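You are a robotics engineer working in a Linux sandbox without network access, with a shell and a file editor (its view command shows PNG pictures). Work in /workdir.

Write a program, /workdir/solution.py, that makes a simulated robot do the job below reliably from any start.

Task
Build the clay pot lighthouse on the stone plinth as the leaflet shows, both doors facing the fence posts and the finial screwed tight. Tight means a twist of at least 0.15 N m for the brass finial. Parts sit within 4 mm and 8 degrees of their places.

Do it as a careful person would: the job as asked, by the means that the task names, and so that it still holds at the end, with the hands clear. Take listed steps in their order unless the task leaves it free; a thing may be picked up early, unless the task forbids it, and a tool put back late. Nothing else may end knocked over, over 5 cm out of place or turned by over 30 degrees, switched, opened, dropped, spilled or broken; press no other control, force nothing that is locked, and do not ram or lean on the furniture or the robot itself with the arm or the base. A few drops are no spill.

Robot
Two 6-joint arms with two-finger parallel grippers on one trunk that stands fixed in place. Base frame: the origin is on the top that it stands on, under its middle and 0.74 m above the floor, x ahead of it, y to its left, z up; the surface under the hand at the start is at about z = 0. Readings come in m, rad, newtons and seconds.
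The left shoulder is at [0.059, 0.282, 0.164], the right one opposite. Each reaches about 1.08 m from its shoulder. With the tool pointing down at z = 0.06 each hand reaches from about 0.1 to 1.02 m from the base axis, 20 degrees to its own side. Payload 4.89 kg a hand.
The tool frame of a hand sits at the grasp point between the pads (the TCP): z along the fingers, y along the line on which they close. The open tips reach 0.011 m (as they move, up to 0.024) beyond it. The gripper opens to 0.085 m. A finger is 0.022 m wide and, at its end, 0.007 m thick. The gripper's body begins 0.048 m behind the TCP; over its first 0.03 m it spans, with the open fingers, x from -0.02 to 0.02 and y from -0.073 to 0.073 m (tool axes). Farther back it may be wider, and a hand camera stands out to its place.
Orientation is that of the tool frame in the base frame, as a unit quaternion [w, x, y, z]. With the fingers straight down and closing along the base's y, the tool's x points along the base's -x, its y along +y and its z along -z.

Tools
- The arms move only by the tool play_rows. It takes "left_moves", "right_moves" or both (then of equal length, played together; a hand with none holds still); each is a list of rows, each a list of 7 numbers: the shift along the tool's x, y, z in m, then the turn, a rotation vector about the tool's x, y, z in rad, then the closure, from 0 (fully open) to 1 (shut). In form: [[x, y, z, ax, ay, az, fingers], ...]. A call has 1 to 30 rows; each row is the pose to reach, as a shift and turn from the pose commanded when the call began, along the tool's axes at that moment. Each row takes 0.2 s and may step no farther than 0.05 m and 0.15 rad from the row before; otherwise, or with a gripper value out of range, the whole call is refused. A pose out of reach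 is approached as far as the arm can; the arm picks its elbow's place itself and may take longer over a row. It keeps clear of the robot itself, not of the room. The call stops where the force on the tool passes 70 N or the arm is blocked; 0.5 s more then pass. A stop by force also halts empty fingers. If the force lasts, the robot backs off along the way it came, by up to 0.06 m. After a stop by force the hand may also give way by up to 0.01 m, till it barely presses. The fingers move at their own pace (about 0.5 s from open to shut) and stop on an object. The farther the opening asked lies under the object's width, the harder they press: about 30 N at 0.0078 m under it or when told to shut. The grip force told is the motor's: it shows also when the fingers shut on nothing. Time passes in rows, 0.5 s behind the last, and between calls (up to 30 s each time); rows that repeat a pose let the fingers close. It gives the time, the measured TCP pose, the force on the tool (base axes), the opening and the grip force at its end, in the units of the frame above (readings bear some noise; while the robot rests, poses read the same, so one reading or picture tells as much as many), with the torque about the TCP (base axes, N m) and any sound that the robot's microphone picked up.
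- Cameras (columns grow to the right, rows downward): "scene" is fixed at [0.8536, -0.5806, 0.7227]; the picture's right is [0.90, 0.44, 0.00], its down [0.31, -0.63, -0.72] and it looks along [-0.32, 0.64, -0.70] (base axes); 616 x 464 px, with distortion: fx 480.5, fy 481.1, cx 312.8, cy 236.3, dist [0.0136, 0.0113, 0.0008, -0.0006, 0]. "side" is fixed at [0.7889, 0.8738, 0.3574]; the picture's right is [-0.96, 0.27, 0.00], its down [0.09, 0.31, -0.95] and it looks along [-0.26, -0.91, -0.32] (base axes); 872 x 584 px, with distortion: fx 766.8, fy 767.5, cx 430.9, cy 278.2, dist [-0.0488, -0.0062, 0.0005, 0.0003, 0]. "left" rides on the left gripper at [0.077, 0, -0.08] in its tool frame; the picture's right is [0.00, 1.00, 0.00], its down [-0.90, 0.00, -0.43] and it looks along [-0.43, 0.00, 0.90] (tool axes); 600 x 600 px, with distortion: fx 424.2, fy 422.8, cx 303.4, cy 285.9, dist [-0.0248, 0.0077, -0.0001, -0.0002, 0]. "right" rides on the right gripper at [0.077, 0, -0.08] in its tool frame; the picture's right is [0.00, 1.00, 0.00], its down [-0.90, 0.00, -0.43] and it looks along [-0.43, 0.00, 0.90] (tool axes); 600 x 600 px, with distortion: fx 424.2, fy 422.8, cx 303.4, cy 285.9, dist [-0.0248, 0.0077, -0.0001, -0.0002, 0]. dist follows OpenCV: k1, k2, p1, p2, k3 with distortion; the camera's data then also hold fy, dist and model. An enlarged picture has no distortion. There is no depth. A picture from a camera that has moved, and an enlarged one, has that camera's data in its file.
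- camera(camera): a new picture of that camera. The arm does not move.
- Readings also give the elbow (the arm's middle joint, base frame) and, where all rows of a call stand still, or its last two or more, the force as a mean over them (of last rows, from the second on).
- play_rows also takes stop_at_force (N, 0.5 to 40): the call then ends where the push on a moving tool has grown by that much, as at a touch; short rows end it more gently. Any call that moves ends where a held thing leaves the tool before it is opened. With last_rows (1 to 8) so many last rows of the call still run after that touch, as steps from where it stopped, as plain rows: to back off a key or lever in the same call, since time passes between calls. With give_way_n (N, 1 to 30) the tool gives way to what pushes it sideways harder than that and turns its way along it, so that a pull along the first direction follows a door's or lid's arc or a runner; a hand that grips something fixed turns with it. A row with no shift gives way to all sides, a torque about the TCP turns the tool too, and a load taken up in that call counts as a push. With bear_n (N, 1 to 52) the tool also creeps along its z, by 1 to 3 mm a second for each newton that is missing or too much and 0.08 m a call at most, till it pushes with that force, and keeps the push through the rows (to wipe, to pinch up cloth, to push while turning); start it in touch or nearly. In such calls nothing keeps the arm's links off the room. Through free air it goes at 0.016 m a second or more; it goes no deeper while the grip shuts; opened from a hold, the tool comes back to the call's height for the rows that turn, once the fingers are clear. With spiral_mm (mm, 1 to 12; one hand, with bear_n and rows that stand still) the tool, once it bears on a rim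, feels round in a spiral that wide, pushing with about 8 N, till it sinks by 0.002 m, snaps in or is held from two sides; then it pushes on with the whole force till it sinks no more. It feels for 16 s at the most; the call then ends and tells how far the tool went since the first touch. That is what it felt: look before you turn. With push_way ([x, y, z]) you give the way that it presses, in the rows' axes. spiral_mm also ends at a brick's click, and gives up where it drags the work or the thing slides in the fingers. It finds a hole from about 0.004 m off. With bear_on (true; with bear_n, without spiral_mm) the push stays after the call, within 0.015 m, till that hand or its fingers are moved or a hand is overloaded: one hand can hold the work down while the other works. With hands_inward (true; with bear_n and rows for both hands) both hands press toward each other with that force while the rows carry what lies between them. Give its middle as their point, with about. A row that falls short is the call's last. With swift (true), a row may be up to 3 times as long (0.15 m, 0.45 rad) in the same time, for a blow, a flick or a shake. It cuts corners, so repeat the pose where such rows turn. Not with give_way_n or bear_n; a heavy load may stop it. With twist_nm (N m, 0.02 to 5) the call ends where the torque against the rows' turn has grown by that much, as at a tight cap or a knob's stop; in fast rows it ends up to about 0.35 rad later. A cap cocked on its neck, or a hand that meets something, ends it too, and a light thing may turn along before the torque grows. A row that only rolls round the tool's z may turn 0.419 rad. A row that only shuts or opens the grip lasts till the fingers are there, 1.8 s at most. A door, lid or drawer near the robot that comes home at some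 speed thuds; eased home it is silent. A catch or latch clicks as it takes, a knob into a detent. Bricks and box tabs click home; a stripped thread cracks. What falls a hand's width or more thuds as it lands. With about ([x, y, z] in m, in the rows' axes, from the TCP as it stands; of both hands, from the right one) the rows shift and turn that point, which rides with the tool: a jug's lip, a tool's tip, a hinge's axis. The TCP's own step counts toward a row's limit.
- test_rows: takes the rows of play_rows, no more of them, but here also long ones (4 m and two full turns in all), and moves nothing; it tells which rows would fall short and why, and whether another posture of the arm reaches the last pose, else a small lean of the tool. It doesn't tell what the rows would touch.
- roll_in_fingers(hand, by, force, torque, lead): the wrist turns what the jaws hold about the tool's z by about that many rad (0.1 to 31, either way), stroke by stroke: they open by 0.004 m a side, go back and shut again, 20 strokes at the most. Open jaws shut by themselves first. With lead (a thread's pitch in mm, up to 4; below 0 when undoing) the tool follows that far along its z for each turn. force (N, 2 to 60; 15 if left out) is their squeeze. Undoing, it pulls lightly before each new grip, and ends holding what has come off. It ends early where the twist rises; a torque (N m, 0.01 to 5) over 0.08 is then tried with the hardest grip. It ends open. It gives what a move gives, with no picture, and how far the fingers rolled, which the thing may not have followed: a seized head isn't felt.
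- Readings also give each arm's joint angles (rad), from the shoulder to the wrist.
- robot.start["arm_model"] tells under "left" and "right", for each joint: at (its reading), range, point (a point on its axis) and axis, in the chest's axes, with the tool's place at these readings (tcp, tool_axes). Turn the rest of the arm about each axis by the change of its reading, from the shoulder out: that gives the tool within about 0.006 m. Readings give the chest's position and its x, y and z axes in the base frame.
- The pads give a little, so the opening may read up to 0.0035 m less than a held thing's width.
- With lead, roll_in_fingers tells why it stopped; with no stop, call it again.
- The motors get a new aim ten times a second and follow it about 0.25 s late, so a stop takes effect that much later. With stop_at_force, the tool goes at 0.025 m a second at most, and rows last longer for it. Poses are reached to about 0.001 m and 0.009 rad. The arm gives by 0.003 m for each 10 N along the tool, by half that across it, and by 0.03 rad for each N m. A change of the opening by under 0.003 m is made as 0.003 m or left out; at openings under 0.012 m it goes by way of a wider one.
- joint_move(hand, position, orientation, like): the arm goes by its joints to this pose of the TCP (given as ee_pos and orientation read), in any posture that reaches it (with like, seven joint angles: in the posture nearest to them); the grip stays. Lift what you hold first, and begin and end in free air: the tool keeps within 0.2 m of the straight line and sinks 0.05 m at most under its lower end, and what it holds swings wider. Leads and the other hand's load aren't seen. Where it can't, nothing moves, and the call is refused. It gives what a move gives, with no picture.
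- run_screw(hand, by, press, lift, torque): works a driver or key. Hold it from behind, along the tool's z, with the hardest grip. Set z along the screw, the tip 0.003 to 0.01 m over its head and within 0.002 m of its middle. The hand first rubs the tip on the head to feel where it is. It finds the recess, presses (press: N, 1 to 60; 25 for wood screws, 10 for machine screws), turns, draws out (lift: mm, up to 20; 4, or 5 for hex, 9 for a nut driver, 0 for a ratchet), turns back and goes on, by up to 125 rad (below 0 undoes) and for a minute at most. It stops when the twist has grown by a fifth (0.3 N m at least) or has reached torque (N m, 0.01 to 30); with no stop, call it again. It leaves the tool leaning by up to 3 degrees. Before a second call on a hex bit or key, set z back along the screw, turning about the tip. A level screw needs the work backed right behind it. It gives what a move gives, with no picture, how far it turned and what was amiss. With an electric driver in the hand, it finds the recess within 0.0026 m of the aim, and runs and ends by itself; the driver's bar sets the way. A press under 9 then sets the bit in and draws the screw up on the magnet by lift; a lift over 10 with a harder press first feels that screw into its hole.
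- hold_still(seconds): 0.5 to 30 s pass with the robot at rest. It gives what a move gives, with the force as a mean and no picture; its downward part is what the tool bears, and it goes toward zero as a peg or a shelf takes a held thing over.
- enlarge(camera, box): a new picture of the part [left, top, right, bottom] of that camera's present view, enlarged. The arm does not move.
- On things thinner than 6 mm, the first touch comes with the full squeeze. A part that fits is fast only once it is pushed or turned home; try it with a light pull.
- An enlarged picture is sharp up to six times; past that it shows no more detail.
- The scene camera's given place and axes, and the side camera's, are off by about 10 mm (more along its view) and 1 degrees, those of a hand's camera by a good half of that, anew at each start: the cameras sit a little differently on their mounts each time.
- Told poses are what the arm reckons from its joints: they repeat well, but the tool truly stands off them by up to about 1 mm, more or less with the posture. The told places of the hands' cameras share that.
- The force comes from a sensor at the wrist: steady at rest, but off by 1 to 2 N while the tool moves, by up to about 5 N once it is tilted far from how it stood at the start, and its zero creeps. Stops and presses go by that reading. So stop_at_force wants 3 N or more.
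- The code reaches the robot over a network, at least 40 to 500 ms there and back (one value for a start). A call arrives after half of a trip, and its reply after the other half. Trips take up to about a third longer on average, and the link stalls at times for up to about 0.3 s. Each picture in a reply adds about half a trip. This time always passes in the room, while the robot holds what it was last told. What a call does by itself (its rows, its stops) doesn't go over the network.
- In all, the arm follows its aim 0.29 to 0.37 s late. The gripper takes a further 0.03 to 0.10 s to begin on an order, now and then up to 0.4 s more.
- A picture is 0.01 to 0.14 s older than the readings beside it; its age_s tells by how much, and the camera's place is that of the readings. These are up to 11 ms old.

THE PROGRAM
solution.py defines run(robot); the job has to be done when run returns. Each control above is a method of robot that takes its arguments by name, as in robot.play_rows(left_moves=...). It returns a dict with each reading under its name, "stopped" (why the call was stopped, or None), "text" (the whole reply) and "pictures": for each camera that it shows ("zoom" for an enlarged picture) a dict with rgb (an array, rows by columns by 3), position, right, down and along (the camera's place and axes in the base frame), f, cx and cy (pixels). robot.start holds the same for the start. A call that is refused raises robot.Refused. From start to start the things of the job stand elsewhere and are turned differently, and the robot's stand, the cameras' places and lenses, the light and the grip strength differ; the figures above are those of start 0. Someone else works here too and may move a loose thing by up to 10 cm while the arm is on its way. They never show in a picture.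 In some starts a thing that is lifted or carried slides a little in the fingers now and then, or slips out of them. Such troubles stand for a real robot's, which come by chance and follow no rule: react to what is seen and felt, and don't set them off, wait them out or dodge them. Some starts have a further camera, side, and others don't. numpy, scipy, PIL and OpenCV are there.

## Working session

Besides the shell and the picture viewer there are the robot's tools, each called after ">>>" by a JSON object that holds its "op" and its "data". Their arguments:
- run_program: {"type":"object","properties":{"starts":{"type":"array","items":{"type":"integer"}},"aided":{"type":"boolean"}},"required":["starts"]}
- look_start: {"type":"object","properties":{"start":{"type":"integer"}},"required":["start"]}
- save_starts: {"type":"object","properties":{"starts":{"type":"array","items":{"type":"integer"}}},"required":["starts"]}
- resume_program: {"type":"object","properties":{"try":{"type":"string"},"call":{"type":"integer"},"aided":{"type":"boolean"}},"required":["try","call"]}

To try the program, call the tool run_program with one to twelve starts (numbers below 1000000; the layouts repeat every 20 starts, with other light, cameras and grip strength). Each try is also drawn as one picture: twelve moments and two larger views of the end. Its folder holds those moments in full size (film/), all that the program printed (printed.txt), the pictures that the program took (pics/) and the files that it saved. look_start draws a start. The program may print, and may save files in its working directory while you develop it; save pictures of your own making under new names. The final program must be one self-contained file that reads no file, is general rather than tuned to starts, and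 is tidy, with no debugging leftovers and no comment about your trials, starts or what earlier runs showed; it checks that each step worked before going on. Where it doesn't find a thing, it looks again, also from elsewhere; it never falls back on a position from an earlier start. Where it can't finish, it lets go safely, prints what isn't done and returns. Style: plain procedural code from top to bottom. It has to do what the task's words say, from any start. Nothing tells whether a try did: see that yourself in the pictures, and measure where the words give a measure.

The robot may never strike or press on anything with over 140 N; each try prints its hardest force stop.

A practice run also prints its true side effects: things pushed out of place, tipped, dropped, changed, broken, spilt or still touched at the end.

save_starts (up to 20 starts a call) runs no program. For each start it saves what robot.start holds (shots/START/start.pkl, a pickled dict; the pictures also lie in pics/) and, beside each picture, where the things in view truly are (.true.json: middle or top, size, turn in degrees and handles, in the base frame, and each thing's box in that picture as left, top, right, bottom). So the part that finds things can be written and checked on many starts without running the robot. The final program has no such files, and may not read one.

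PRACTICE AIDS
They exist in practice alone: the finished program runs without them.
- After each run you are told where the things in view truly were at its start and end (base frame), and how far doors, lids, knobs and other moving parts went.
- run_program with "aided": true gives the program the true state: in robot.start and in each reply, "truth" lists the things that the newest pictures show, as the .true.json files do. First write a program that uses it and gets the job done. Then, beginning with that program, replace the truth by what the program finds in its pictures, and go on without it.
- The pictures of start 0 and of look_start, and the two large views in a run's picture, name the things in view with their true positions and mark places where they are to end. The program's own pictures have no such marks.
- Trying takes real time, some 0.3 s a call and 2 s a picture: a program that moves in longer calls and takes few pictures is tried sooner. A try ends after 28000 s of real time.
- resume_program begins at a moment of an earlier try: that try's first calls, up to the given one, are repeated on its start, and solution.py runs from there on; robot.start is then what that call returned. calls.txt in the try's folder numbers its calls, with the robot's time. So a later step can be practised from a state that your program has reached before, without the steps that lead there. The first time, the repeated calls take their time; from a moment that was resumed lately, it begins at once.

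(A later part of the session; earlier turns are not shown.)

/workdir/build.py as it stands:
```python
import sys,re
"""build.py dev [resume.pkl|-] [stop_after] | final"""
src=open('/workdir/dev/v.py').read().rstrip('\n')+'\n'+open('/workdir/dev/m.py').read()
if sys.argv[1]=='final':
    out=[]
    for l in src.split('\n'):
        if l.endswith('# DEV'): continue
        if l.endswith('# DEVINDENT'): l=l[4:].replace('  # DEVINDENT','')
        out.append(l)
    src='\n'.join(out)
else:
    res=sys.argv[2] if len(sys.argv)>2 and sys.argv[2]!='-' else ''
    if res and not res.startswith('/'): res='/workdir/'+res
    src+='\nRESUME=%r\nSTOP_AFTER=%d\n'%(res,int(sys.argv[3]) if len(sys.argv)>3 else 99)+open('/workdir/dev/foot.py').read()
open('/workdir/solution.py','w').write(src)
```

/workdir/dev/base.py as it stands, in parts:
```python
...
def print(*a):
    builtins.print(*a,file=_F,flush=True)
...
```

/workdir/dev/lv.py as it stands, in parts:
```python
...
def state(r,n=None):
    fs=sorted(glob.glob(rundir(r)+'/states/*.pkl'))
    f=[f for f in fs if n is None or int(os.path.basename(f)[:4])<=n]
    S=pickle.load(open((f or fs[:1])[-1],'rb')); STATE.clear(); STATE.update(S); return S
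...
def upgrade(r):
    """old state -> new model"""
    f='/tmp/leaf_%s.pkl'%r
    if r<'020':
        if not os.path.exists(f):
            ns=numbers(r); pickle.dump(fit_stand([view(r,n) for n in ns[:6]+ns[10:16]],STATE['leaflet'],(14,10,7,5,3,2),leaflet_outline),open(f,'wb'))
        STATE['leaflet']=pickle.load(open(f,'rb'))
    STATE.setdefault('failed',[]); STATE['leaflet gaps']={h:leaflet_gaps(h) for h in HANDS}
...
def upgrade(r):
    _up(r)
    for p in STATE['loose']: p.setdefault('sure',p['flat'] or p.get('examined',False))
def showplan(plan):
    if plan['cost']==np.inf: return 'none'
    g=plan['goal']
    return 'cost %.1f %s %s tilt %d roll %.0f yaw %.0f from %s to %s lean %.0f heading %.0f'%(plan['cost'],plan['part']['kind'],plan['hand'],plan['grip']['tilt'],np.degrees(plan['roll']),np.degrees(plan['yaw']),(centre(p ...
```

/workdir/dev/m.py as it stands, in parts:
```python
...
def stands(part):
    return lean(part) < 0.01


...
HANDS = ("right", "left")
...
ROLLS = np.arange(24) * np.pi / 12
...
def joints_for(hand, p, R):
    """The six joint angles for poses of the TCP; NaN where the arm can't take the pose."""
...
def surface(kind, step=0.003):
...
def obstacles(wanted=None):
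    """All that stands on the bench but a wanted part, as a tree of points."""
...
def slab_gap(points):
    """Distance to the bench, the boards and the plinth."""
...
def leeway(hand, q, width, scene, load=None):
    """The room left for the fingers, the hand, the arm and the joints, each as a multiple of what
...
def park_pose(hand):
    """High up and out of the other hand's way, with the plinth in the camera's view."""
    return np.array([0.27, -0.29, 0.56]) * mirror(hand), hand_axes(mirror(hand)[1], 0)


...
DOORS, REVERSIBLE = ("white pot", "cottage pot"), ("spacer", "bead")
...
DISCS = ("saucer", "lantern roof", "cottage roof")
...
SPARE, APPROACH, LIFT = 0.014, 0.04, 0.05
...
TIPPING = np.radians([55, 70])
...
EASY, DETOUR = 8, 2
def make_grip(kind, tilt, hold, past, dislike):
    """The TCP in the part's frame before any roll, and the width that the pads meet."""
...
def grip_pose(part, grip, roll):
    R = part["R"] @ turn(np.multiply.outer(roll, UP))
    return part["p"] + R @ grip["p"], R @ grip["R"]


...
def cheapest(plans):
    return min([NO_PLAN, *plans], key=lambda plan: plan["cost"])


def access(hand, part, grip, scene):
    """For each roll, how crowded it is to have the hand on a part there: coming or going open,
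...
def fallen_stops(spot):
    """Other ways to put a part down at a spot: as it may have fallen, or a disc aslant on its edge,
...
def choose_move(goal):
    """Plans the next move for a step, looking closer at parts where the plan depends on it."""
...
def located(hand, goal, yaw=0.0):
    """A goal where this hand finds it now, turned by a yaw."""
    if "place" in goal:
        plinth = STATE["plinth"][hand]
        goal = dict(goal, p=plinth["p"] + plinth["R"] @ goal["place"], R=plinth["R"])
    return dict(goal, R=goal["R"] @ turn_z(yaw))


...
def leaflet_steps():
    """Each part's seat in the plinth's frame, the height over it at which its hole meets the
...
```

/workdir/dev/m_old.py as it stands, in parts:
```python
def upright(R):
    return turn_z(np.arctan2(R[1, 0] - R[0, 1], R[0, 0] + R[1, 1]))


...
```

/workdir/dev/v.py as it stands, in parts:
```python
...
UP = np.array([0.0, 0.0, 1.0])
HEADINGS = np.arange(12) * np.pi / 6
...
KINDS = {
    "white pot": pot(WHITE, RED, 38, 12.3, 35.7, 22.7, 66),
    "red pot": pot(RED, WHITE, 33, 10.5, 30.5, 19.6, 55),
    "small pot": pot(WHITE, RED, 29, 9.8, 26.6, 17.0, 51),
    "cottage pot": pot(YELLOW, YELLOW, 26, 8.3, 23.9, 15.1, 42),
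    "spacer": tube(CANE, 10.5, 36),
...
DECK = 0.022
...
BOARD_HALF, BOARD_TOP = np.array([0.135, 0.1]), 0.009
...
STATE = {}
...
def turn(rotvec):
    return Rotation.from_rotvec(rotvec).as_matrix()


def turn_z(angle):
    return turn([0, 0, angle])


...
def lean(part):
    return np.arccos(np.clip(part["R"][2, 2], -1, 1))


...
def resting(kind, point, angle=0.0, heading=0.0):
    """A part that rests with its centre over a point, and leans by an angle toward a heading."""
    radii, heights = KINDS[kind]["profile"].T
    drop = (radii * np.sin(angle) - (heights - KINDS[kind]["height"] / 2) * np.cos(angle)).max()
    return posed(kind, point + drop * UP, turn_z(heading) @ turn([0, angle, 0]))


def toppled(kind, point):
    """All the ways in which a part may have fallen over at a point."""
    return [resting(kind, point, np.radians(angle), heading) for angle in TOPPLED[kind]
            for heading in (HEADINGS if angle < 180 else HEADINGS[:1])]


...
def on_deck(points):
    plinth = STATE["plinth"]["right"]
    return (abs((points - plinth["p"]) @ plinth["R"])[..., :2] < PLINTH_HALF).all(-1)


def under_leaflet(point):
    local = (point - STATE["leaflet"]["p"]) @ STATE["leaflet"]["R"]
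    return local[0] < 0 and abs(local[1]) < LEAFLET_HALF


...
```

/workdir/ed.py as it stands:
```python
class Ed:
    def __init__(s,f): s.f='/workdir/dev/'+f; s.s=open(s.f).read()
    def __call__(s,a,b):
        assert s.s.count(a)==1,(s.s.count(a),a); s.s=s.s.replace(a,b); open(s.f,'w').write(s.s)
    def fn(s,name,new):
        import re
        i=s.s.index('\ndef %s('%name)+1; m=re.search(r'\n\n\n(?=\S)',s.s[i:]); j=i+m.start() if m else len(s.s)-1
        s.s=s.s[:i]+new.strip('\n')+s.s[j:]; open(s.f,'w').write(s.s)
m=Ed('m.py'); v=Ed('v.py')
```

View /workdir/runs/022_start44/film.png

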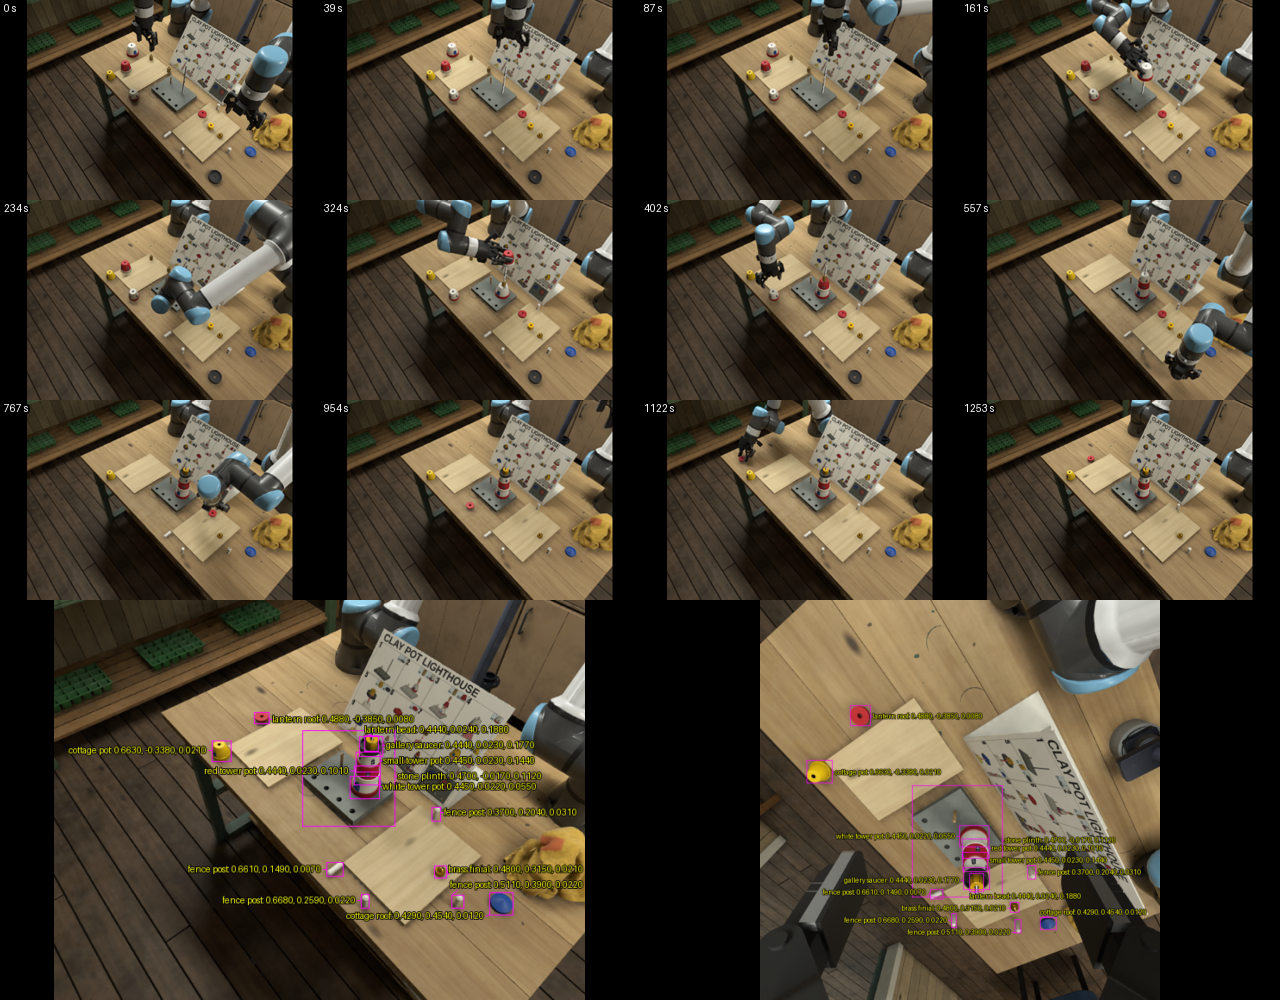

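```bash
cd /workdir && python3 - <<'E'
from ed import *
v('"lantern roof": (90, 154, 180)','"lantern roof": (90, 180)')
m("""        (90, 4, 9, 2), (-90, 4, 9, 2), (-100, 4, 4, 2), (115, 4, 5, 2), (-120, 1, 4, 2), (150, 4, 4, 1),
        (-150, 4, 4, 1), (180, 4, 5, 1)]),""","""        (90, 4, 9, 2), (-90, 4, 9, 2), (-100, 4, 4, 2), (115, 4, 5, 2), (-120, 1, 4, 2), (138, 4, 4, 1),
        (138, 2, 3, 2), (-150, 4, 4, 1), (180, 4, 5, 1)]),""")
m("TIPPING = np.radians([55, 70])","TIPPING = np.radians([50, 64])")
m('sure="ends" not in goal)','sure=stands(goal))')
m("        for _ in range(16):\n            checkpoint","        for _ in range(30):\n            checkpoint")
E
python3 build.py dev; cat > /tmp/fall.py <<'E'
from dev.lv import *
import time,sys
M.log=lambda *a:None
rng=np.random.default_rng(int(sys.argv[1]))
steps=leaflet_steps()
for num,ang in [(7,180),(5,180),(10,146),(7,90),(5,90),(10,90),(1,90),(6,90),(8,90),(11,90),(0,105.5),(2,105.5),(4,105.5),(9,105.5),(4,180)]*int(sys.argv[2]):
    L=rng.integers(20); r=LAYOUTS[L]
    state(r,0); upgrade(r)
    for h in HANDS: STATE['idle'][h]=joints_for(h,*park_pose(h))
    for s in steps[:num+1]:
        p=[p for p in STATE['loose'] if p['kind']==s['kind']][0]
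        STATE['loose']=[x for x in STATE['loose'] if x is not p]
        if s is not steps[num]: STATE['built'].append(located('right',s))
    kind=steps[num]['kind']
    while True:
        pt=np.array([rng.uniform(0.3,0.68),rng.uniform(-0.35,0.45),0.0])
        pt[2]=DECK if on_deck(pt) else 0
        for b in STATE['boards']:
            if (abs((pt-b['p'])@b['R'])[:2]<b['half']).all(): pt[2]=BOARD_TOP
        part=resting(kind,pt,np.radians(ang),rng.uniform(0,6.28))
        pts=part['p']+surface(kind)@part['R'].T
        if obstacles().query(pts)[0].min()>0.003 and not under_leaflet(pt) and slab_gap(pts+0.001*UP).min()>0: break
    part.update(sure=True,door=False,flat=False); STATE['loose'].append(part)
    if kind in('post','spacer'):
        others=[x for x in STATE['loose'] if x['kind']==kind and x is not part]; STATE['loose']=[x for x in STATE['loose'] if not any(x is o for o in others)]
    print(kind,ang,'layout',L,(pt*1000).round()); STATE['failed']=[]
    for k in range(5):
        t0=time.time()
        try: plan=M.choose_move(located('right',steps[num]))
        except Trouble as e:
            print('   !!',e); break
        print('    ',showplan(plan),'%.0fs'%(time.time()-t0),flush=True)
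        part=plan['part']; g=plan['goal']; STATE['busy']=plan['hand']
        if 'place' in g: break
        STATE['loose']=[x for x in STATE['loose'] if x is not part]
        new=dict(located(plan['hand'],g.get('ends',g),plan['yaw']*('ends' not in g)),sure=True); new['door']=stands(new) and new['kind'] in DOORS
        new.pop('costs',None); new.pop('onward',None)
        STATE['loose'].append(new)
E
(python3 /tmp/fall.py 1 1 > /tmp/p1.txt 2>&1 &  python3 /tmp/fall.py 2 1 > /tmp/p2.txt 2>&1; wait); cat /tmp/p1.txt /tmp/p2.txt | cut -c1-150
```

```text
lantern roof 180 layout 9 [ 661. -235.    0.]
     cost 226.6 cottage pot left tilt 0 roll 0 yaw 0 from [ 645. -111.   21.] to [580. -96.   0.] lean 0 heading 0 42s
     cost 240.1 post left tilt 0 roll 15 yaw 0 from [430. 196.  31.] to [640. 372.   0.] lean 0 heading 0 31s
     cost 247.0 post left tilt 20 roll 0 yaw 0 from [384. 190.  31.] to [628. 504.   0.] lean 0 heading 0 20s
   !! there is no room to take the lantern roof
saucer 180 layout 10 [418. -11.  22.]
   !! there is no room to take the saucer
cottage roof 146 layout 5 [ 509. -328.    9.]
     cost 8.4 cottage roof right tilt 115 roll 165 yaw 15 from [ 509. -328.   19.] to [ 591. -432.   21.] lean 64 heading 180 12s
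     cost 2.2 cottage roof right tilt 0 roll 30 yaw 0 from [ 604. -432.   12.] to GOAL lean 0 heading 0 1s
lantern roof 90 layout 8 [504. -86.   0.]
     cost 7.8 lantern roof left tilt -90 roll 345 yaw 0 from [504. -86.  21.] to [604.  12.  19.] lean 64 heading -90 11s
     cost 2.3 lantern roof right tilt 0 roll 60 yaw 15 from [604.  24.   8.] to GOAL lean 0 heading 0 1s
saucer 90 layout 2 [ 472. -243.    9.]
     cost 8.4 saucer right tilt 115 roll 195 yaw 0 from [ 472. -243.   36.] to [ 531. -400.   24.] lean 64 heading 150 9s
     cost 2.3 saucer right tilt 0 roll 0 yaw 0 from [ 544. -408.    7.] to GOAL lean 0 heading 0 1s
cottage roof 90 layout 6 [ 377. -140.    0.]
     cost 5.6 cottage roof right tilt -35 roll 0 yaw 150 from [ 377. -140.   24.] to GOAL lean 0 heading 0 1s
spacer 90 layout 1 [484. 435.   0.]
     cost 7.5 spacer left tilt 70 roll 180 yaw -150 from [484. 435.  11.] to GOAL lean 0 heading 0 6s
bead 90 layout 5 [575.  83.   0.]
     cost 9.9 bead left tilt 60 roll 180 yaw -165 from [575.  83.  14.] to [580. 528.   0.] lean 0 heading 0 7s
     cost 3.1 bead left tilt 0 roll 105 yaw 195 from [580. 528.  13.] to GOAL lean 0 heading 0 1s
finial 90 layout 14 [669.  63.   0.]
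     cost 8.9 finial left tilt 60 roll 180 yaw -135 from [669.  63.  12.] to [640. 396.   0.] lean 0 heading 0 3s
     cost 2.0 finial left tilt 0 roll 120 yaw -120 from [640. 396.  12.] to GOAL lean 0 heading 0 0s
post 90 layout 3 [ 475. -300.    9.]
     cost 4.2 post right tilt 70 roll 180 yaw 135 from [ 475. -300.   16.] to GOAL lean 0 heading 0 1s
white pot 105.5 layout 15 [ 525. -142.    9.]
     cost 12.7 white pot right tilt 105 roll 165 yaw 0 from [ 525. -142.   40.] to [ 468. -296.   40.] lean 106 heading -60 5s
     cost 6.3 white pot right tilt 68 roll 165 yaw 180 from [ 484. -324.   31.] to [ 304. -300.    0.] lean 0 heading 0 4s
     cost 6.4 white pot right tilt 20 roll 210 yaw -15 from [ 304. -300.   33.] to [ 580. -408.    0.] lean 0 heading 0 2s
     cost 2.3 white pot right tilt 68 roll 345 yaw 0 from [ 580. -408.   33.] to GOAL lean 0 heading 0 1s
red pot 105.5 layout 17 [ 373. -285.    0.]
     cost 4.1 red pot right tilt 68 roll 195 yaw 135 from [ 373. -285.   27.] to GOAL lean 0 heading 0 1s
small pot 105.5 layout 13 [ 618. -124.    9.]
     cost 3.2 small pot left tilt 68 roll 180 yaw -180 from [ 618. -124.   32.] to GOAL lean 0 heading 0 1s
cottage pot 105.5 layout 17 [543. 294.   9.]
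     cost 16.9 cottage pot left tilt -105 roll 345 yaw 0 from [543. 294.  30.] to [530. 462.  27.] lean 106 heading -120 4s
     cost 14.2 cottage pot left tilt 68 roll 180 yaw 150 from [520. 444.  21.] to [448. 528.   0.] lean 0 heading 0 4s
     cost 12.5 cottage pot left tilt 20 roll 195 yaw 0 from [448. 528.  21.] to GOAL lean 0 heading 0 2s
small pot 180 layout 17 [ 524. -330.    0.]
     cost 8.5 small pot right tilt 140 roll 120 yaw 75 from [ 524. -330.   26.] to [ 661. -432.   30.] lean 106 heading 150 4s
     cost 2.3 small pot right tilt 68 roll 105 yaw 225 from [ 640. -420.   23.] to GOAL lean 0 heading 0 1s
lantern roof 180 layout 16 [413. 301.   9.]
     cost 172.2 post left tilt 0 roll 0 yaw 0 from [346. 283.  22.] to [640. 444.   0.] lean 0 heading 0 42s
     cost 188.9 finial left tilt 0 roll 15 yaw 0 from [498. 324.  21.] to [520. 396.   0.] lean 0 heading 0 31s
     cost 232.0 cottage roof left tilt 20 roll 345 yaw -345 from [285. 300.  12.] to [ 568. -108.    0.] lean 0 heading 0 30s
     cost 244.1 finial left tilt 0 roll 285 yaw 0 from [520. 396.  12.] to [520. 396.   0.] lean 0 heading 0 20s
     cost 244.1 finial left tilt 0 roll 285 yaw 0 from [520. 396.  12.] to [520. 396.   0.] lean 0 heading 0 20s
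saucer 180 layout 5 [528. 233.   9.]
     cost 152.8 bead left tilt 0 roll 330 yaw 0 from [492. 269.  22.] to [532. 456.   0.] lean 0 heading 0 53s
     cost 163.7 post left tilt 0 roll 255 yaw 0 from [543. 293.  31.] to [640. -96.   0.] lean 0 heading 0 45s
     cost 175.4 post left tilt 0 roll 30 yaw 0 from [465. 194.  31.] to [640. 540.   0.] lean 0 heading 0 35s
     cost 202.3 finial left tilt 0 roll 60 yaw 0 from [498. 329.  21.] to [448. 492.   0.] lean 0 heading 0 30s
     cost 206.1 lantern roof left tilt 0 roll 75 yaw 0 from [631. 216.  17.] to [532. 564.   0.] lean 0 heading 0 20s
cottage roof 146 layout 17 [404. 176.  22.]
     cost 14.3 cottage roof left tilt 138 roll 210 yaw -45 from [404. 176.  32.] to [595. -18.  20.] lean 146 heading -120 15s
     cost 8.3 cottage roof right tilt 115 roll 210 yaw -30 from [592. -24.  10.] to [ 579. -336.   21.] lean 64 heading 180 14s
     cost 2.1 cottage roof right tilt 0 roll 30 yaw 0 from [ 592. -336.   12.] to GOAL lean 0 heading 0 1s
lantern roof 90 layout 1 [357.  -4.   0.]
   !! there is no room to take the lantern roof
saucer 90 layout 18 [541. 424.   9.]
     cost 8.0 saucer left tilt -100 roll 345 yaw -330 from [541. 424.  36.] to [620. 179.  24.] lean 64 heading -120 9s
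     cost 2.4 saucer left tilt 0 roll 0 yaw 0 from [628. 192.   7.] to GOAL lean 0 heading 0 1s
cottage roof 90 layout 8 [ 449. -200.    9.]
     cost 8.2 cottage roof right tilt 115 roll 195 yaw -15 from [ 449. -200.   33.] to [ 520. -341.   21.] lean 64 heading 150 13s
     cost 2.1 cottage roof right tilt 0 roll 15 yaw 15 from [ 532. -348.   12.] to GOAL lean 0 heading 0 1s
spacer 90 layout 11 [651.  27.   0.]
     cost 4.3 spacer left tilt 70 roll 180 yaw -150 from [651.  27.  11.] to GOAL lean 0 heading 0 1s
bead 90 layout 10 [636. 194.   0.]
     cost 10.4 bead right tilt 60 roll 180 yaw 150 from [636. 194.  14.] to [544.   0.   0.] lean 0 heading 0 7s
     cost 3.0 bead right tilt 0 roll 150 yaw 150 from [544.   0.  13.] to GOAL lean 0 heading 0 1s
finial 90 layout 11 [628.   1.   0.]
     cost 9.4 finial right tilt 60 roll 180 yaw 120 from [628.   1.  12.] to [568. 108.   0.] lean 0 heading 0 4s
     cost 2.4 finial left tilt 0 roll 210 yaw 120 from [568. 108.  12.] to GOAL lean 0 heading 0 0s
post 90 layout 12 [533. 313.   9.]
     cost 4.5 post left tilt 60 roll 180 yaw -120 from [533. 313.  16.] to GOAL lean 0 heading 0 1s
white pot 105.5 layout 1 [ 338. -319.    0.]
     cost 13.0 white pot right tilt 105 roll 165 yaw 0 from [ 338. -319.   31.] to [ 444. -392.   40.] lean 106 heading -60 4s
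     cost 6.3 white pot right tilt 68 roll 165 yaw -150 from [ 460. -420.   31.] to [ 304. -348.    0.] lean 0 heading 0 4s
     cost 6.4 white pot right tilt 20 roll 150 yaw -15 from [ 304. -348.   33.] to [ 520. -432.    0.] lean 0 heading 0 2s
     cost 2.1 white pot right tilt 68 roll 345 yaw 0 from [ 520. -432.   33.] to GOAL lean 0 heading 0 1s
red pot 105.5 layout 13 [446. 429.   0.]
     cost 34.2 red pot left tilt 105 roll 165 yaw 0 from [446. 429.  27.] to [545. 587.  34.] lean 106 heading -120 4s
     cost 6.9 red pot left tilt 68 roll 165 yaw -150 from [532. 564.  27.] to GOAL lean 0 heading 0 1s
small pot 105.5 layout 2 [308. 316.   0.]
     cost 5.3 small pot left tilt 68 roll 180 yaw -150 from [308. 316.  23.] to GOAL lean 0 heading 0 1s
cottage pot 105.5 layout 15 [471.  41.  22.]
     cost 12.6 cottage pot left tilt 105 roll 165 yaw 0 from [471.  41.  43.] to [592. 152.  27.] lean 106 heading -90 5s
     cost 6.8 cottage pot right tilt 68 roll 180 yaw -165 from [592. 132.  21.] to [ 496. -300.    0.] lean 0 heading 0 5s
     cost 2.2 cottage pot right tilt 0 roll 135 yaw 0 from [ 496. -300.   21.] to GOAL lean 0 heading 0 1s
small pot 180 layout 12 [656. 250.   0.]
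     cost 8.9 small pot left tilt 140 roll 180 yaw -15 from [656. 250.  26.] to [640. 489.  30.] lean 106 heading -120 4s
     cost 2.4 small pot left tilt 68 roll 195 yaw -180 from [628. 468.  23.] to GOAL lean 0 heading 0 1s
```

```bash
cd /workdir && cat > /tmp/inv.py <<'E'
from dev.lv import *
M.log=lambda *a:None
r=LAYOUTS[9]; state(r,0); upgrade(r); STATE['loose']=[]
for h in HANDS: STATE['idle'][h]=joints_for(h,*park_pose(h))
scene=obstacles()
for kind in ('lantern roof','saucer'):
  for T,hold,past in [(138,4,4),(138,2,3),(140,3,4),(135,3,4),(-108,2,3),(-110,2,2)]:
    g=make_grip(kind,T,hold,past,0)
    print(kind,T,hold,past,'width %.1f'%(g['width']*1000))
    for pt in ([0.55,-0.3,0],[0.6,-0.1,0],[0.45,-0.4,0]):
        spot=resting(kind,np.array(pt,float))
        inv=resting(kind,np.array(pt,float),np.pi)
        out=[]
        for part_list in ([inv],[s for s in fallen_stops(spot) if 'ends' in s and lean(s)>1]):
            best=None
            for part in part_list:
                p,R=grip_pose(part,g,ROLLS); ok=(abs(R[:,2,1])<0.35)&(R[:,2,2]<-0.25)
                if not ok.any(): continue
                q=joints_for('right',p[ok],R[ok]); room=leeway('right',q,g['width']+SPARE,scene)
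                k=room.min(1).argmax()
                if best is None or room[k].min()>best.min(): best=room[k]
            out.append((best, min(access('right',part,g,scene).min() for part in part_list).round(1)))
        print('    ',pt,out)
E
python3 /tmp/inv.py
```

```text
lantern roof 138 4 4 width 42.0
     [0.55, -0.3, 0] [(array([-14.9,   0.4,   1.9,   8.3, 100. ]), np.float64(inf)), (array([  3.3,  -3.7,   1.5,   3.5, 100. ]), np.float64(inf))]
     [0.6, -0.1, 0] [(array([  9.5,   3.4,   3.6,   7.2, 100. ]), np.float64(0.8)), (array([ 9.5, -3.7,  1.5,  6.6,  0.4]), np.float64(inf))]
     [0.45, -0.4, 0] [(array([  9.5,   3.4,   3.6,   3. , 100. ]), np.float64(1.1)), (array([  9.5,  -3.7,   1.5,   5.3, 100. ]), np.float64(inf))]
lantern roof 138 2 3 width 42.0
     [0.55, -0.3, 0] [(array([ -5.7,   4.3,   3.6,   4. , 100. ]), np.float64(inf)), (array([  1.3,  -3.9,   1.5,   3.5, 100. ]), np.float64(inf))]
     [0.6, -0.1, 0] [(array([  9.5,   4.3,   3.6,   4.7, 100. ]), np.float64(0.7)), (array([ 9.5, -3.9, -1.2,  4.8, -1. ]), np.float64(inf))]
     [0.45, -0.4, 0] [(array([  9.5,   4.3,   3.6,   3. , 100. ]), np.float64(1.0)), (array([  9.5,  -3.9,   1.5,   7.8, 100. ]), np.float64(inf))]
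lantern roof 140 3 4 width 42.0
     [0.55, -0.3, 0] [(array([-10.7,   5.3,   3.6,   5.2, 100. ]), np.float64(inf)), (None, np.float64(inf))]
     [0.6, -0.1, 0] [(array([  9.5,   5.3,   3.6,   4.9, 100. ]), np.float64(0.7)), (None, np.float64(inf))]
     [0.45, -0.4, 0] [(array([  9.5,   5.3,   3.6,   3.2, 100. ]), np.float64(0.9)), (None, np.float64(inf))]
lantern roof 135 3 4 width 42.0
     [0.55, -0.3, 0] [(array([-12.7,  -1.6,  -1.6,   4.2, 100. ]), np.float64(inf)), (array([  2.6,  -2. ,   2.1,   5.7, 100. ]), np.float64(inf))]
     [0.6, -0.1, 0] [(array([9.5, 1.4, 3.6, 4.3, 3.1]), np.float64(1.2)), (array([ 9.5, -2. , -1.2,  5. , -1. ]), np.float64(inf))]
     [0.45, -0.4, 0] [(array([  9.5,   1.4,   3.6,   2.7, 100. ]), np.float64(1.5)), (array([  9.5,  -2. ,   2.1,   5.3, 100. ]), np.float64(inf))]
lantern roof -108 2 3 width 42.0
     [0.55, -0.3, 0] [(array([-15.3,  -4.6,   1.6,   7.3, 100. ]), np.float64(inf)), (array([  9.5,   4.7,   3.6,   4.1, 100. ]), np.float64(0.8))]
     [0.6, -0.1, 0] [(array([-2.8, -4.6,  1.6,  6.4,  1. ]), np.float64(inf)), (array([  9.5,   3.7,   3.6,   7.6, 100. ]), np.float64(0.8))]
     [0.45, -0.4, 0] [(array([  9.5,  -4.6,   1.6,   7.9, 100. ]), np.float64(inf)), (array([  9.5,   3.4,   3.6,   4.6, 100. ]), np.float64(0.9))]
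lantern roof -110 2 2 width 42.0
     [0.55, -0.3, 0] [(array([-15.3,  -3.2,   2. ,   7.5, 100. ]), np.float64(inf)), (array([  9.5,   3.3,   3.6,   4. , 100. ]), np.float64(0.9))]
     [0.6, -0.1, 0] [(array([  3.7,  -3.2,   2. ,   6.7, 100. ]), np.float64(inf)), (array([ 9.5,  3.3,  3.6,  4.3, 10.5]), np.float64(0.9))]
     [0.45, -0.4, 0] [(array([  3.9,  -3.2,   1.7,   9.1, 100. ]), np.float64(inf)), (array([  9.5,   3.3,   3.6,   2.7, 100. ]), np.float64(1.1))]
saucer 138 4 4 width 54.4
     [0.55, -0.3, 0] [(array([-15.3,  -0.9,   1. ,   2.6, 100. ]), np.float64(inf)), (array([  9.5,  -2.1,   1.8,  -0.1, 100. ]), np.float64(inf))]
     [0.6, -0.1, 0] [(array([  9.5,   2.1,   3.6,   7.3, 100. ]), np.float64(1.6)), (array([ 9.5, -2.1, -1.2,  4.8, -1. ]), np.float64(inf))]
     [0.45, -0.4, 0] [(array([  9.5,   2.1,   3.6,   2.3, 100. ]), np.float64(1.9)), (array([  9.5,  -2.1,   1.8,   5.3, 100. ]), np.float64(inf))]
saucer 138 2 3 width 54.4
     [0.55, -0.3, 0] [(array([-11. ,   3. ,   3.6,   5.3, 100. ]), np.float64(inf)), (array([  9.5,  -2.3,   1.7,  -0.1, 100. ]), np.float64(inf))]
     [0.6, -0.1, 0] [(array([  9.5,   3. ,   3.6,   7.3, 100. ]), np.float64(0.8)), (array([ 9.5, -2.3,  1.7,  1.9, -1. ]), np.float64(inf))]
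     [0.45, -0.4, 0] [(array([  9.5,   3. ,   3.6,   3. , 100. ]), np.float64(1.1)), (array([  9.5,  -2.3,   1.7,   2.7, 100. ]), np.float64(inf))]
saucer 140 3 4 width 54.4
     [0.55, -0.3, 0] [(array([-15.3,   1. ,   1.1,   2.7, 100. ]), np.float64(inf)), (None, np.float64(inf))]
     [0.6, -0.1, 0] [(array([  9.5,   4. ,   3.6,   4.9, 100. ]), np.float64(0.8)), (None, np.float64(inf))]
     [0.45, -0.4, 0] [(array([  9.5,   4. ,   3.6,   3.2, 100. ]), np.float64(1.1)), (None, np.float64(inf))]
saucer 135 3 4 width 54.4
     [0.55, -0.3, 0] [(array([-15.3,  -2.9,   0.9,   2.4, 100. ]), np.float64(inf)), (array([  9.5,  -0.4,   2.3,   3.6, 100. ]), np.float64(inf))]
     [0.6, -0.1, 0] [(array([  9.5,   0.1,   2.2,   5.8, 100. ]), np.float64(8.5)), (array([ 9.5, -0.4,  2.3,  7.2,  0.3]), np.float64(inf))]
     [0.45, -0.4, 0] [(array([  9.5,   0.1,   3.6,   1.2, 100. ]), np.float64(8.8)), (array([  9.5,  -0.4,   2.3,   7.8, 100. ]), np.float64(inf))]
saucer -108 2 3 width 54.4
     [0.55, -0.3, 0] [(array([-15.3,  -5.6,   1.4,   7.3, 100. ]), np.float64(inf)), (array([  9.5,   5.4,   3.6,   4.2, 100. ]), np.float64(0.8))]
     [0.6, -0.1, 0] [(array([ 6. , -5.6, -0.5,  4.7, -1. ]), np.float64(inf)), (array([  9.5,   4.5,   3.6,   7.6, 100. ]), np.float64(0.7))]
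     [0.45, -0.4, 0] [(array([ -1.4,  -5.6,   1.4,   7.9, 100. ]), np.float64(inf)), (array([  9.5,   4.7,   3.6,   4.7, 100. ]), np.float64(0.8))]
saucer -110 2 2 width 54.4
     [0.55, -0.3, 0] [(array([-15.3,  -4.2,   1.8,   7.6, 100. ]), np.float64(inf)), (array([  9.5,   4.7,   3.6,   4.1, 100. ]), np.float64(0.8))]
     [0.6, -0.1, 0] [(array([ 7.9, -4.2, -1.1,  5.3, -1. ]), np.float64(inf)), (array([  9.5,   4.7,   3.6,   4.4, 100. ]), np.float64(0.8))]
     [0.45, -0.4, 0] [(array([  7.9,  -4.2,   1.8,   3.9, 100. ]), np.float64(inf)), (array([  9.5,   3.4,   3.6,   4.5, 100. ]), np.float64(0.9))]
```

```bash
cd /workdir && python3 - <<'E'
from ed import *
m("TIPPING = np.radians([50, 64])","TIPPING = [(np.radians(50), 0), (np.radians(64), 0.015)]")
m.fn("fallen_stops",'''def fallen_stops(spot):
    """Other ways to put a part down at a spot: as it may have fallen, or a disc aslant on its edge,
    from where it tips upright. At the steeper slant the hand can't come quite down to the bench."""
    kind = spot["kind"]
    stops = [dict(stop, flat=False) for stop in toppled(kind, spot["p"])]
    if kind in DISCS:
        stops = [stop for stop in stops if lean(stop) > 2]
        for (angle, height), heading in itertools.product(TIPPING, HEADINGS):
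            R, edge = turn_z(heading) @ turn([0, angle, 0]), [KINDS[kind]["radius"], 0, 0]
            stops.append(dict(kind=kind, p=spot["p"] + height * UP + (turn_z(heading) - R) @ edge, R=R, ends=spot))
    return stops
''')
m("""        best = cheapest([best, dict(first, cost=first["cost"] + DETOUR + rest)])""",
"""        best = cheapest([best, dict(first, cost=first["cost"] + DETOUR + 3 * lean(stop) + rest)])""")
E
python3 build.py dev; sed -i 's/^for num,ang in \[.*\]\*int/for num,ang in eval(sys.argv[3])*int/' /tmp/fall.py
(python3 /tmp/fall.py 1 3 "[(7,180),(5,180),(10,146)]" > /tmp/p1.txt 2>&1 &  python3 /tmp/fall.py 2 3 "[(7,180),(5,180),(10,146)]" > /tmp/p2.txt 2>&1; wait); cat /tmp/p1.txt /tmp/p2.txt | cut -c1-150
```

```text
lantern roof 180 layout 9 [ 661. -235.    0.]
     cost 11.6 lantern roof right tilt 138 roll 210 yaw -30 from [ 661. -235.    8.] to [ 558. -390.   34.] lean 64 heading 150 9s
     cost 2.0 lantern roof right tilt 0 roll 345 yaw -345 from [ 568. -396.    8.] to GOAL lean 0 heading 0 0s
saucer 180 layout 10 [418. -11.  22.]
     cost 11.9 saucer right tilt 138 roll 150 yaw 30 from [418. -11.  29.] to [543.  56.  39.] lean 64 heading 150 12s
     cost 2.3 saucer right tilt 0 roll 0 yaw 0 from [556.  48.   7.] to GOAL lean 0 heading 0 1s
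cottage roof 146 layout 5 [ 509. -328.    9.]
     cost 11.2 cottage roof right tilt 138 roll 150 yaw 30 from [ 509. -328.   19.] to [ 495. -468.   36.] lean 64 heading 180 12s
     cost 2.2 cottage roof right tilt 0 roll 30 yaw 0 from [ 508. -468.   12.] to GOAL lean 0 heading 0 1s
lantern roof 180 layout 8 [ 453. -187.    9.]
     cost 11.4 lantern roof right tilt 138 roll 330 yaw -150 from [ 453. -187.   17.] to [ 508. -348.   34.] lean 64 heading 180 10s
     cost 2.0 lantern roof right tilt 0 roll 345 yaw -345 from [ 520. -348.    8.] to GOAL lean 0 heading 0 0s
saucer 180 layout 0 [665. 230.   0.]
     cost 22.7 saucer left tilt 180 roll 150 yaw 195 from [665. 230.   7.] to [640. -36.  14.] lean 180 heading 0 11s
     cost 12.0 saucer right tilt 138 roll 60 yaw 120 from [640. -36.   7.] to [ 632. -323.   39.] lean 64 heading 120 9s
     cost 2.3 saucer right tilt 0 roll 345 yaw 0 from [ 640. -336.    7.] to GOAL lean 0 heading 0 1s
cottage roof 146 layout 15 [ 405. -221.    9.]
     cost 11.0 cottage roof right tilt -90 roll 0 yaw 0 from [ 405. -221.   19.] to [ 520. -291.   18.] lean 50 heading 90 13s
     cost 2.1 cottage roof right tilt 0 roll 30 yaw 0 from [ 520. -300.   12.] to GOAL lean 0 heading 0 1s
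lantern roof 180 layout 8 [533. 384.   9.]
     cost 16.5 lantern roof left tilt 138 roll 315 yaw -150 from [533. 384.  17.] to [520. 528.  34.] lean 64 heading 180 8s
     cost 4.4 lantern roof left tilt 20 roll 285 yaw 30 from [532. 528.   8.] to GOAL lean 0 heading 0 0s
saucer 180 layout 10 [399. 322.   9.]
     cost 24.3 saucer right tilt 180 roll 165 yaw 180 from [399. 322.  16.] to [532.  60.  14.] lean 180 heading 0 9s
     cost 11.8 saucer right tilt 138 roll 45 yaw 135 from [532.  60.   7.] to [ 411. -376.   39.] lean 64 heading 150 10s
     cost 2.6 saucer right tilt 0 roll 0 yaw 0 from [ 424. -384.    7.] to GOAL lean 0 heading 0 1s
cottage roof 146 layout 13 [ 586. -232.    9.]
     cost 10.9 cottage roof right tilt -90 roll 0 yaw 345 from [ 586. -232.   19.] to [580. -57.  18.] lean 50 heading -90 15s
     cost 2.1 cottage roof right tilt 0 roll 45 yaw -15 from [580. -48.  12.] to GOAL lean 0 heading 0 1s
lantern roof 180 layout 16 [413. 301.   9.]
     cost 11.1 lantern roof left tilt 138 roll 150 yaw 30 from [413. 301.  17.] to [582. 414.  34.] lean 64 heading -150 10s
     cost 2.0 lantern roof left tilt 0 roll 345 yaw -345 from [592. 420.   8.] to GOAL lean 0 heading 0 0s
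saucer 180 layout 5 [528. 233.   9.]
     cost 11.5 saucer left tilt 138 roll 315 yaw -135 from [528. 233.  16.] to [519. 448.  39.] lean 64 heading -150 10s
     cost 2.4 saucer left tilt 0 roll 0 yaw 0 from [532. 456.   7.] to GOAL lean 0 heading 0 1s
cottage roof 146 layout 17 [404. 176.  22.]
     cost 13.4 cottage roof right tilt 138 roll 210 yaw -30 from [404. 176.  32.] to [580. -17.  36.] lean 64 heading 150 15s
     cost 2.1 cottage roof right tilt 0 roll 30 yaw 0 from [592. -24.  12.] to GOAL lean 0 heading 0 1s
lantern roof 180 layout 1 [357.  -4.   0.]
     cost 23.8 lantern roof right tilt 180 roll 90 yaw 240 from [357.  -4.   8.] to [580. -72.  16.] lean 180 heading 0 11s
     cost 10.9 lantern roof right tilt 138 roll 330 yaw -150 from [580. -72.   8.] to [ 496. -396.   34.] lean 64 heading 180 9s
     cost 2.0 lantern roof right tilt 0 roll 345 yaw -345 from [ 508. -396.    8.] to GOAL lean 0 heading 0 0s
saucer 180 layout 18 [541. 424.   9.]
     cost 23.7 saucer left tilt 180 roll 225 yaw -120 from [541. 424.  16.] to [628. 192.  14.] lean 180 heading 0 9s
     cost 12.6 saucer right tilt 138 roll 15 yaw 165 from [628. 192.   7.] to [ 632. -311.   39.] lean 64 heading 120 10s
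     cost 2.4 saucer right tilt 0 roll 0 yaw 0 from [ 640. -324.    7.] to GOAL lean 0 heading 0 1s
cottage roof 146 layout 8 [ 449. -200.    9.]
     cost 11.0 cottage roof right tilt 138 roll 210 yaw -30 from [ 449. -200.   19.] to [ 508. -341.   36.] lean 64 heading 150 13s
     cost 2.1 cottage roof right tilt 0 roll 15 yaw 15 from [ 520. -348.   12.] to GOAL lean 0 heading 0 1s
lantern roof 180 layout 11 [651.  27.   0.]
     cost 11.6 lantern roof right tilt 138 roll 135 yaw 45 from [651.  27.   8.] to [ 490. -362.   34.] lean 64 heading 120 10s
     cost 2.0 lantern roof right tilt 0 roll 0 yaw 0 from [ 496. -372.    8.] to GOAL lean 0 heading 0 0s
saucer 180 layout 10 [636. 194.   0.]
     cost 12.5 saucer right tilt 138 roll 225 yaw -60 from [636. 194.   7.] to [555.  68.  39.] lean 64 heading 150 9s
     cost 2.3 saucer right tilt 0 roll 0 yaw 0 from [568.  60.   7.] to GOAL lean 0 heading 0 1s
cottage roof 146 layout 11 [628.   1.   0.]
     cost 11.2 cottage roof right tilt 138 roll 180 yaw 0 from [628.   1.  10.] to [ 483. -372.   36.] lean 64 heading 180 13s
     cost 2.2 cottage roof right tilt 0 roll 30 yaw 0 from [ 496. -372.   12.] to GOAL lean 0 heading 0 1s
```

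```bash
cd /workdir && python3 build.py dev conv/019_start44/0359_step.pkl 8
```

```text
(no output)
```

>>> {"op": "resume_program", "data": {"try": "019_start44", "call": 359}}

```text
start 44: the program ran to its end; ended at 857 s after 80 calls; force stops 0; side effects: none; picture: runs/023_start44/film.png
truly, at the start (base frame, m): stone plinth middle [0.47, -0.017, 0.112], turned 91.0 degrees; white tower pot middle [0.446, -0.426, 0.033], turned 178.0 degrees; cane spacer middle [0.382, -0.156, 0.027], turned 52.0 degrees; red tower pot middle [0.564, -0.327, 0.037], turned 44.0 degrees; cane spacer middle [0.396, -0.301, 0.027], turned -22.0 degrees; small tower pot middle [0.648, -0.135, 0.03], turned -33.0 degrees; gallery saucer middle [0.639, 0.426, 0.007], turned 56.0 degrees; lantern bead middle [0.48, 0.255, 0.022], turned 90.0 degrees; lantern roof middle [0.453, 0.178, 0.017], turned -61.0 degrees; cottage pot middle [0.663, -0.338, 0.021], turned 100.0 degrees; cottage roof middle [0.429, 0.454, 0.012], turned -69.0 degrees; fence post middle [0.37, 0.204, 0.031], turned 53.0 degrees; fence post middle [0.511, 0.39, 0.022], turned 174.0 degrees; fence post middle [0.661, 0.149, 0.007], turned 90.0 degrees; fence post middle [0.668, 0.259, 0.022], turned 139.0 degrees; brass finial middle [0.48, 0.315, 0.021], turned 90.0 degrees
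truly, at the end (base frame, m): stone plinth middle [0.47, -0.017, 0.112], turned 91.0 degrees; white tower pot middle [0.445, 0.022, 0.055], turned 92.0 degrees; red tower pot middle [0.444, 0.023, 0.101], turned 90.0 degrees; small tower pot middle [0.445, 0.023, 0.144], turned -67.0 degrees; gallery saucer middle [0.444, 0.023, 0.177], turned 58.0 degrees; lantern bead middle [0.444, 0.024, 0.188], turned 91.0 degrees; lantern roof middle [0.444, 0.023, 0.209], turned 134.0 degrees; cottage pot middle [0.663, -0.338, 0.021], turned 100.0 degrees; cottage roof middle [0.429, 0.454, 0.012], turned -69.0 degrees; fence post middle [0.37, 0.204, 0.031], turned 53.0 degrees; fence post middle [0.511, 0.39, 0.022], turned 174.0 degrees; fence post middle [0.661, 0.149, 0.007], turned 90.0 degrees; fence post middle [0.668, 0.259, 0.022], turned 139.0 degrees; brass finial middle [0.48, 0.315, 0.021], turned 90.0 degrees; lighthouse leaflet middle [0.23, -0.006, 0.133], turned 90.0 degrees; lighthouse trim board middle [0.5, 0.25, 0.005], turned 90.0 degrees
Trouble: no lantern roof was found
```

```bash
cd /workdir && grep -v watch runs/023_start44/trace.txt | cut -c1-200
```

```text
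 360  692.9 TROUBLE no lantern roof was found
 367  705.6 track [0.3 0.7 0. ] 0.06 0.99
 367  705.6 placed lantern roof [-0.3 -0.1  0.3] lean 0.2 score 0.28
 370  713.4 track [-0.1 -0.6  0. ] 0.01 0.99
 370  713.4 placed lantern roof [-0.4 -0.  -0. ] lean 0.1 score 0.29
 377  728.0 found lantern roof [414.8 208.8  17.3] lean 180.0 score 0.98 True False
 384  744.7 examine lantern roof [414.5 208.8  17.5] lean 180 score 0.99; [414.5 208.8  17.5] lean 180 score 1.00;
 384  744.7 confirm lantern roof [-0.  0.  0.] lean 179.8 score 1.00
 384  744.7 ends 1.00
 384  744.7 plan lantern roof cost 12.3 left tilt 138 roll 0 yaw 180 [414.5 208.7  25.4] [586.1 -58.2  33.9]
 387  765.4 confirm lantern roof [ 0.3 -0.2 -0. ] lean 180.0 score 1.00
 389  767.4 confirm lantern roof [ 0.1 -0.   0.3] lean 180.0 score 0.97
 391  770.3 confirm lantern roof [ 0.  -0.1 -0. ] lean 180.0 score 0.91
 393  773.7 gripped 42.0 42.0
 398  783.9 held tight [-0.3 -0.  -0.2] [ 0.1 -0.3 -0.1] 0.65 y -0.06
 398  783.9 held loose [ 4.4  0.3 -6. ] [ 0.3  0.6 -0.3] 0.89 y 0.25
 400  785.9 seat [-0.  -0.1 50. ] [0. 0. 0.]
 401  788.9 seat [-0.   0.1 10.6] [-0.2 -0.7 -0.2]
 402  790.1 seat [ 0.2 -0.1  5.1] [-0.3 -0.5  0.1]
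 403  793.4 seated [ 0.1 -0.1 -4.5] [ 0.1 -0.7  0.2]
 413  814.1 examine lantern roof [589.8 -46.8   8.5] lean 0 score 0.99; [589.8 -46.8   8.5] lean 0 score 0.99;
 413  814.1 confirm lantern roof [-0.  0.  0.] lean 0.1 score 0.99
 413  814.1 ends 1.00
 413  814.1 plan lantern roof cost 2.2 right tilt 0 roll 15 yaw 0 [589.8 -46.8   0.4] [443.8  22.8 199.9]
 417  826.3 confirm lantern roof [ 0.2  0.6 -0. ] lean 0.0 score 0.94
 419  828.4 confirm lantern roof [ 0.  -0.  -0.1] lean 0.0 score 0.96
 421  831.2 confirm lantern roof [ 0.  -0.1 -0.1] lean 0.0 score 0.97
 423  834.6 gripped 42.0 42.0
 427  840.0 held tight [-0.   0.2 -0.2] [-0.1 -0.  -0. ] 0.98 y 0.21
 427  840.0 held loose [ 0.   0.2 -0.3] [-0.2 -0.  -0. ] 0.98 y 0.21
 428  840.0 track [ 0.4 -0.1  0. ] -0.05 1.00
 431  846.5 thread [0. 0. 0.] [ 0.5 -0.1 -5.8] [-0.2 -0.3 -0.2]
 432  846.5 seat [ 0.5 -0.1 18.3] [-0.2 -0.3 -0.2]
 433  848.6 seat [ 0.5 -0.1  5. ] [ 0.1 -0.3 -0.1]
 434  851.3 seated [0.6 0.1 0.9] [-0.3  0.   0.7]
 439  855.9 track [-0.1  0.1  0. ] -0.00 0.93
 439  855.9 placed lantern roof [0.5 0.  0.8] lean 0.6 score 0.88
```

```bash
cd /workdir && python3 build.py dev conv/019_start38/0339_step.pkl 11
```

```text
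(no output)
```

>>> {"op": "resume_program", "data": {"try": "019_start38", "call": 339}}

```text
start 38: the program ran to its end; ended at 745 s after 69 calls; force stops 0; side effects: none; picture: runs/024_start38/film.png
truly, at the start (base frame, m): stone plinth middle [0.463, 0.104, 0.112], turned 93.0 degrees; white tower pot middle [0.367, -0.178, 0.042], turned 116.0 degrees; cane spacer middle [0.619, 0.081, 0.018], turned 115.0 degrees; red tower pot middle [0.548, -0.324, 0.028], turned -48.0 degrees; cane spacer middle [0.456, -0.101, 0.027], turned 9.0 degrees; small tower pot middle [0.531, -0.102, 0.035], turned 103.0 degrees; gallery saucer middle [0.67, 0.262, 0.012], turned -126.0 degrees; lantern bead middle [0.497, 0.353, 0.022], turned 90.0 degrees; lantern roof middle [0.234, 0.381, 0.008], turned 119.0 degrees; cottage pot middle [0.569, -0.196, 0.03], turned -130.0 degrees; cottage roof middle [0.533, 0.565, 0.012], turned 150.0 degrees; fence post middle [0.536, 0.285, 0.031], turned 114.0 degrees; fence post middle [0.559, 0.325, 0.031], turned 54.0 degrees; fence post middle [0.417, 0.414, 0.031], turned -111.0 degrees; fence post middle [0.604, -0.012, 0.022], turned -55.0 degrees; brass finial middle [0.498, 0.413, 0.021], turned 90.0 degrees
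truly, at the end (base frame, m): stone plinth middle [0.463, 0.105, 0.112], turned 93.0 degrees; white tower pot middle [0.437, 0.142, 0.055], turned 93.0 degrees; cane spacer middle [0.437, 0.143, 0.106], turned 135.0 degrees; red tower pot middle [0.437, 0.143, 0.101], turned -45.0 degrees; cane spacer middle [0.437, 0.143, 0.147], turned 15.0 degrees; small tower pot middle [0.437, 0.143, 0.144], turned 107.0 degrees; gallery saucer middle [0.437, 0.143, 0.176], turned -124.0 degrees; lantern bead middle [0.437, 0.143, 0.187], turned 91.0 degrees; lantern roof middle [0.437, 0.143, 0.208], turned 122.0 degrees; cottage pot middle [0.438, 0.048, 0.043], turned 92.0 degrees; cottage roof middle [0.437, 0.049, 0.076], turned -33.0 degrees; fence post middle [0.536, 0.285, 0.031], turned 114.0 degrees; fence post middle [0.559, 0.325, 0.031], turned 54.0 degrees; fence post middle [0.417, 0.414, 0.031], turned -111.0 degrees; fence post middle [0.604, -0.012, 0.022], turned -55.0 degrees; brass finial middle [0.436, 0.144, 0.228], turned 161.0 degrees
Trouble: no cottage roof was found
```

```bash
cd /workdir && grep -v watch runs/024_start38/trace.txt | cut -c1-200
```

```text
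 340  648.2 TROUBLE no cottage roof was found
 375  696.0 found cottage roof [351.5 541.6  18. ] lean 12.6 score 0.96 False False
 382  712.3 examine cottage roof [351.3 541.6  18.1] lean 14 score 0.83; [351.4 541.6  18.1] lean 14 score 0.83;
 382  712.3 confirm cottage roof [ 0. -0.  0.] lean 13.6 score 0.82
 382  712.3 ends 1.00
 382  712.3 plan cottage roof cost 6.0 left tilt -35 roll 255 yaw -165 [348.6 540.9   6.4] [437.4  48.5  64. ]
 384  715.9 confirm cottage roof [ 0.1 -0.6 -0. ] lean 13.5 score 0.92
 386  717.5 confirm cottage roof [ 0.1  0.1 -0.1] lean 13.5 score 0.89
 388  720.2 confirm cottage roof [-0.  -0.2  0.2] lean 13.4 score 0.85
 390  722.9 gripped 47.1 47.6
 395  731.5 held tight [ 0.3 -0.1  0.3] [ 0.4 -0.5 -0.3] 0.88 y -0.07
 395  731.5 held loose [ 0.2 -0.   0.5] [ 0.6 -0.8 -0.4] 0.88 y -0.02
 396  731.5 track [0.1 0.2 0. ] 0.08 0.99
 399  736.7 thread [0. 0. 0.] [-0.  -0.7 -3.5] [ 0.1 -1.6  3.3]
 401  738.7 thread [0. 0. 0.] [-0.3 -1.1 -6.9] [ 0.1 -0.7 -0.2]
 402  738.7 seat [-0.3 -1.1  4.1] [ 0.1 -0.7 -0.2]
 403  740.9 seated [ 0.  -1.1  1.5] [-0.1 -0.1  0.5]
 408  745.0 track [-0.3  0.3  0. ] 0.04 0.98
 408  745.0 placed cottage roof [-0.2 -0.3  0.9] lean 0.6 score 1.00
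```

```bash
cd /workdir && python3 build.py dev && cp dev/v.py /tmp/v_025.py && cp dev/m.py /tmp/m_025.py; df -h /workdir | tail -1
```

```text
/dev/vda        252G   11G   72G  13% /
```

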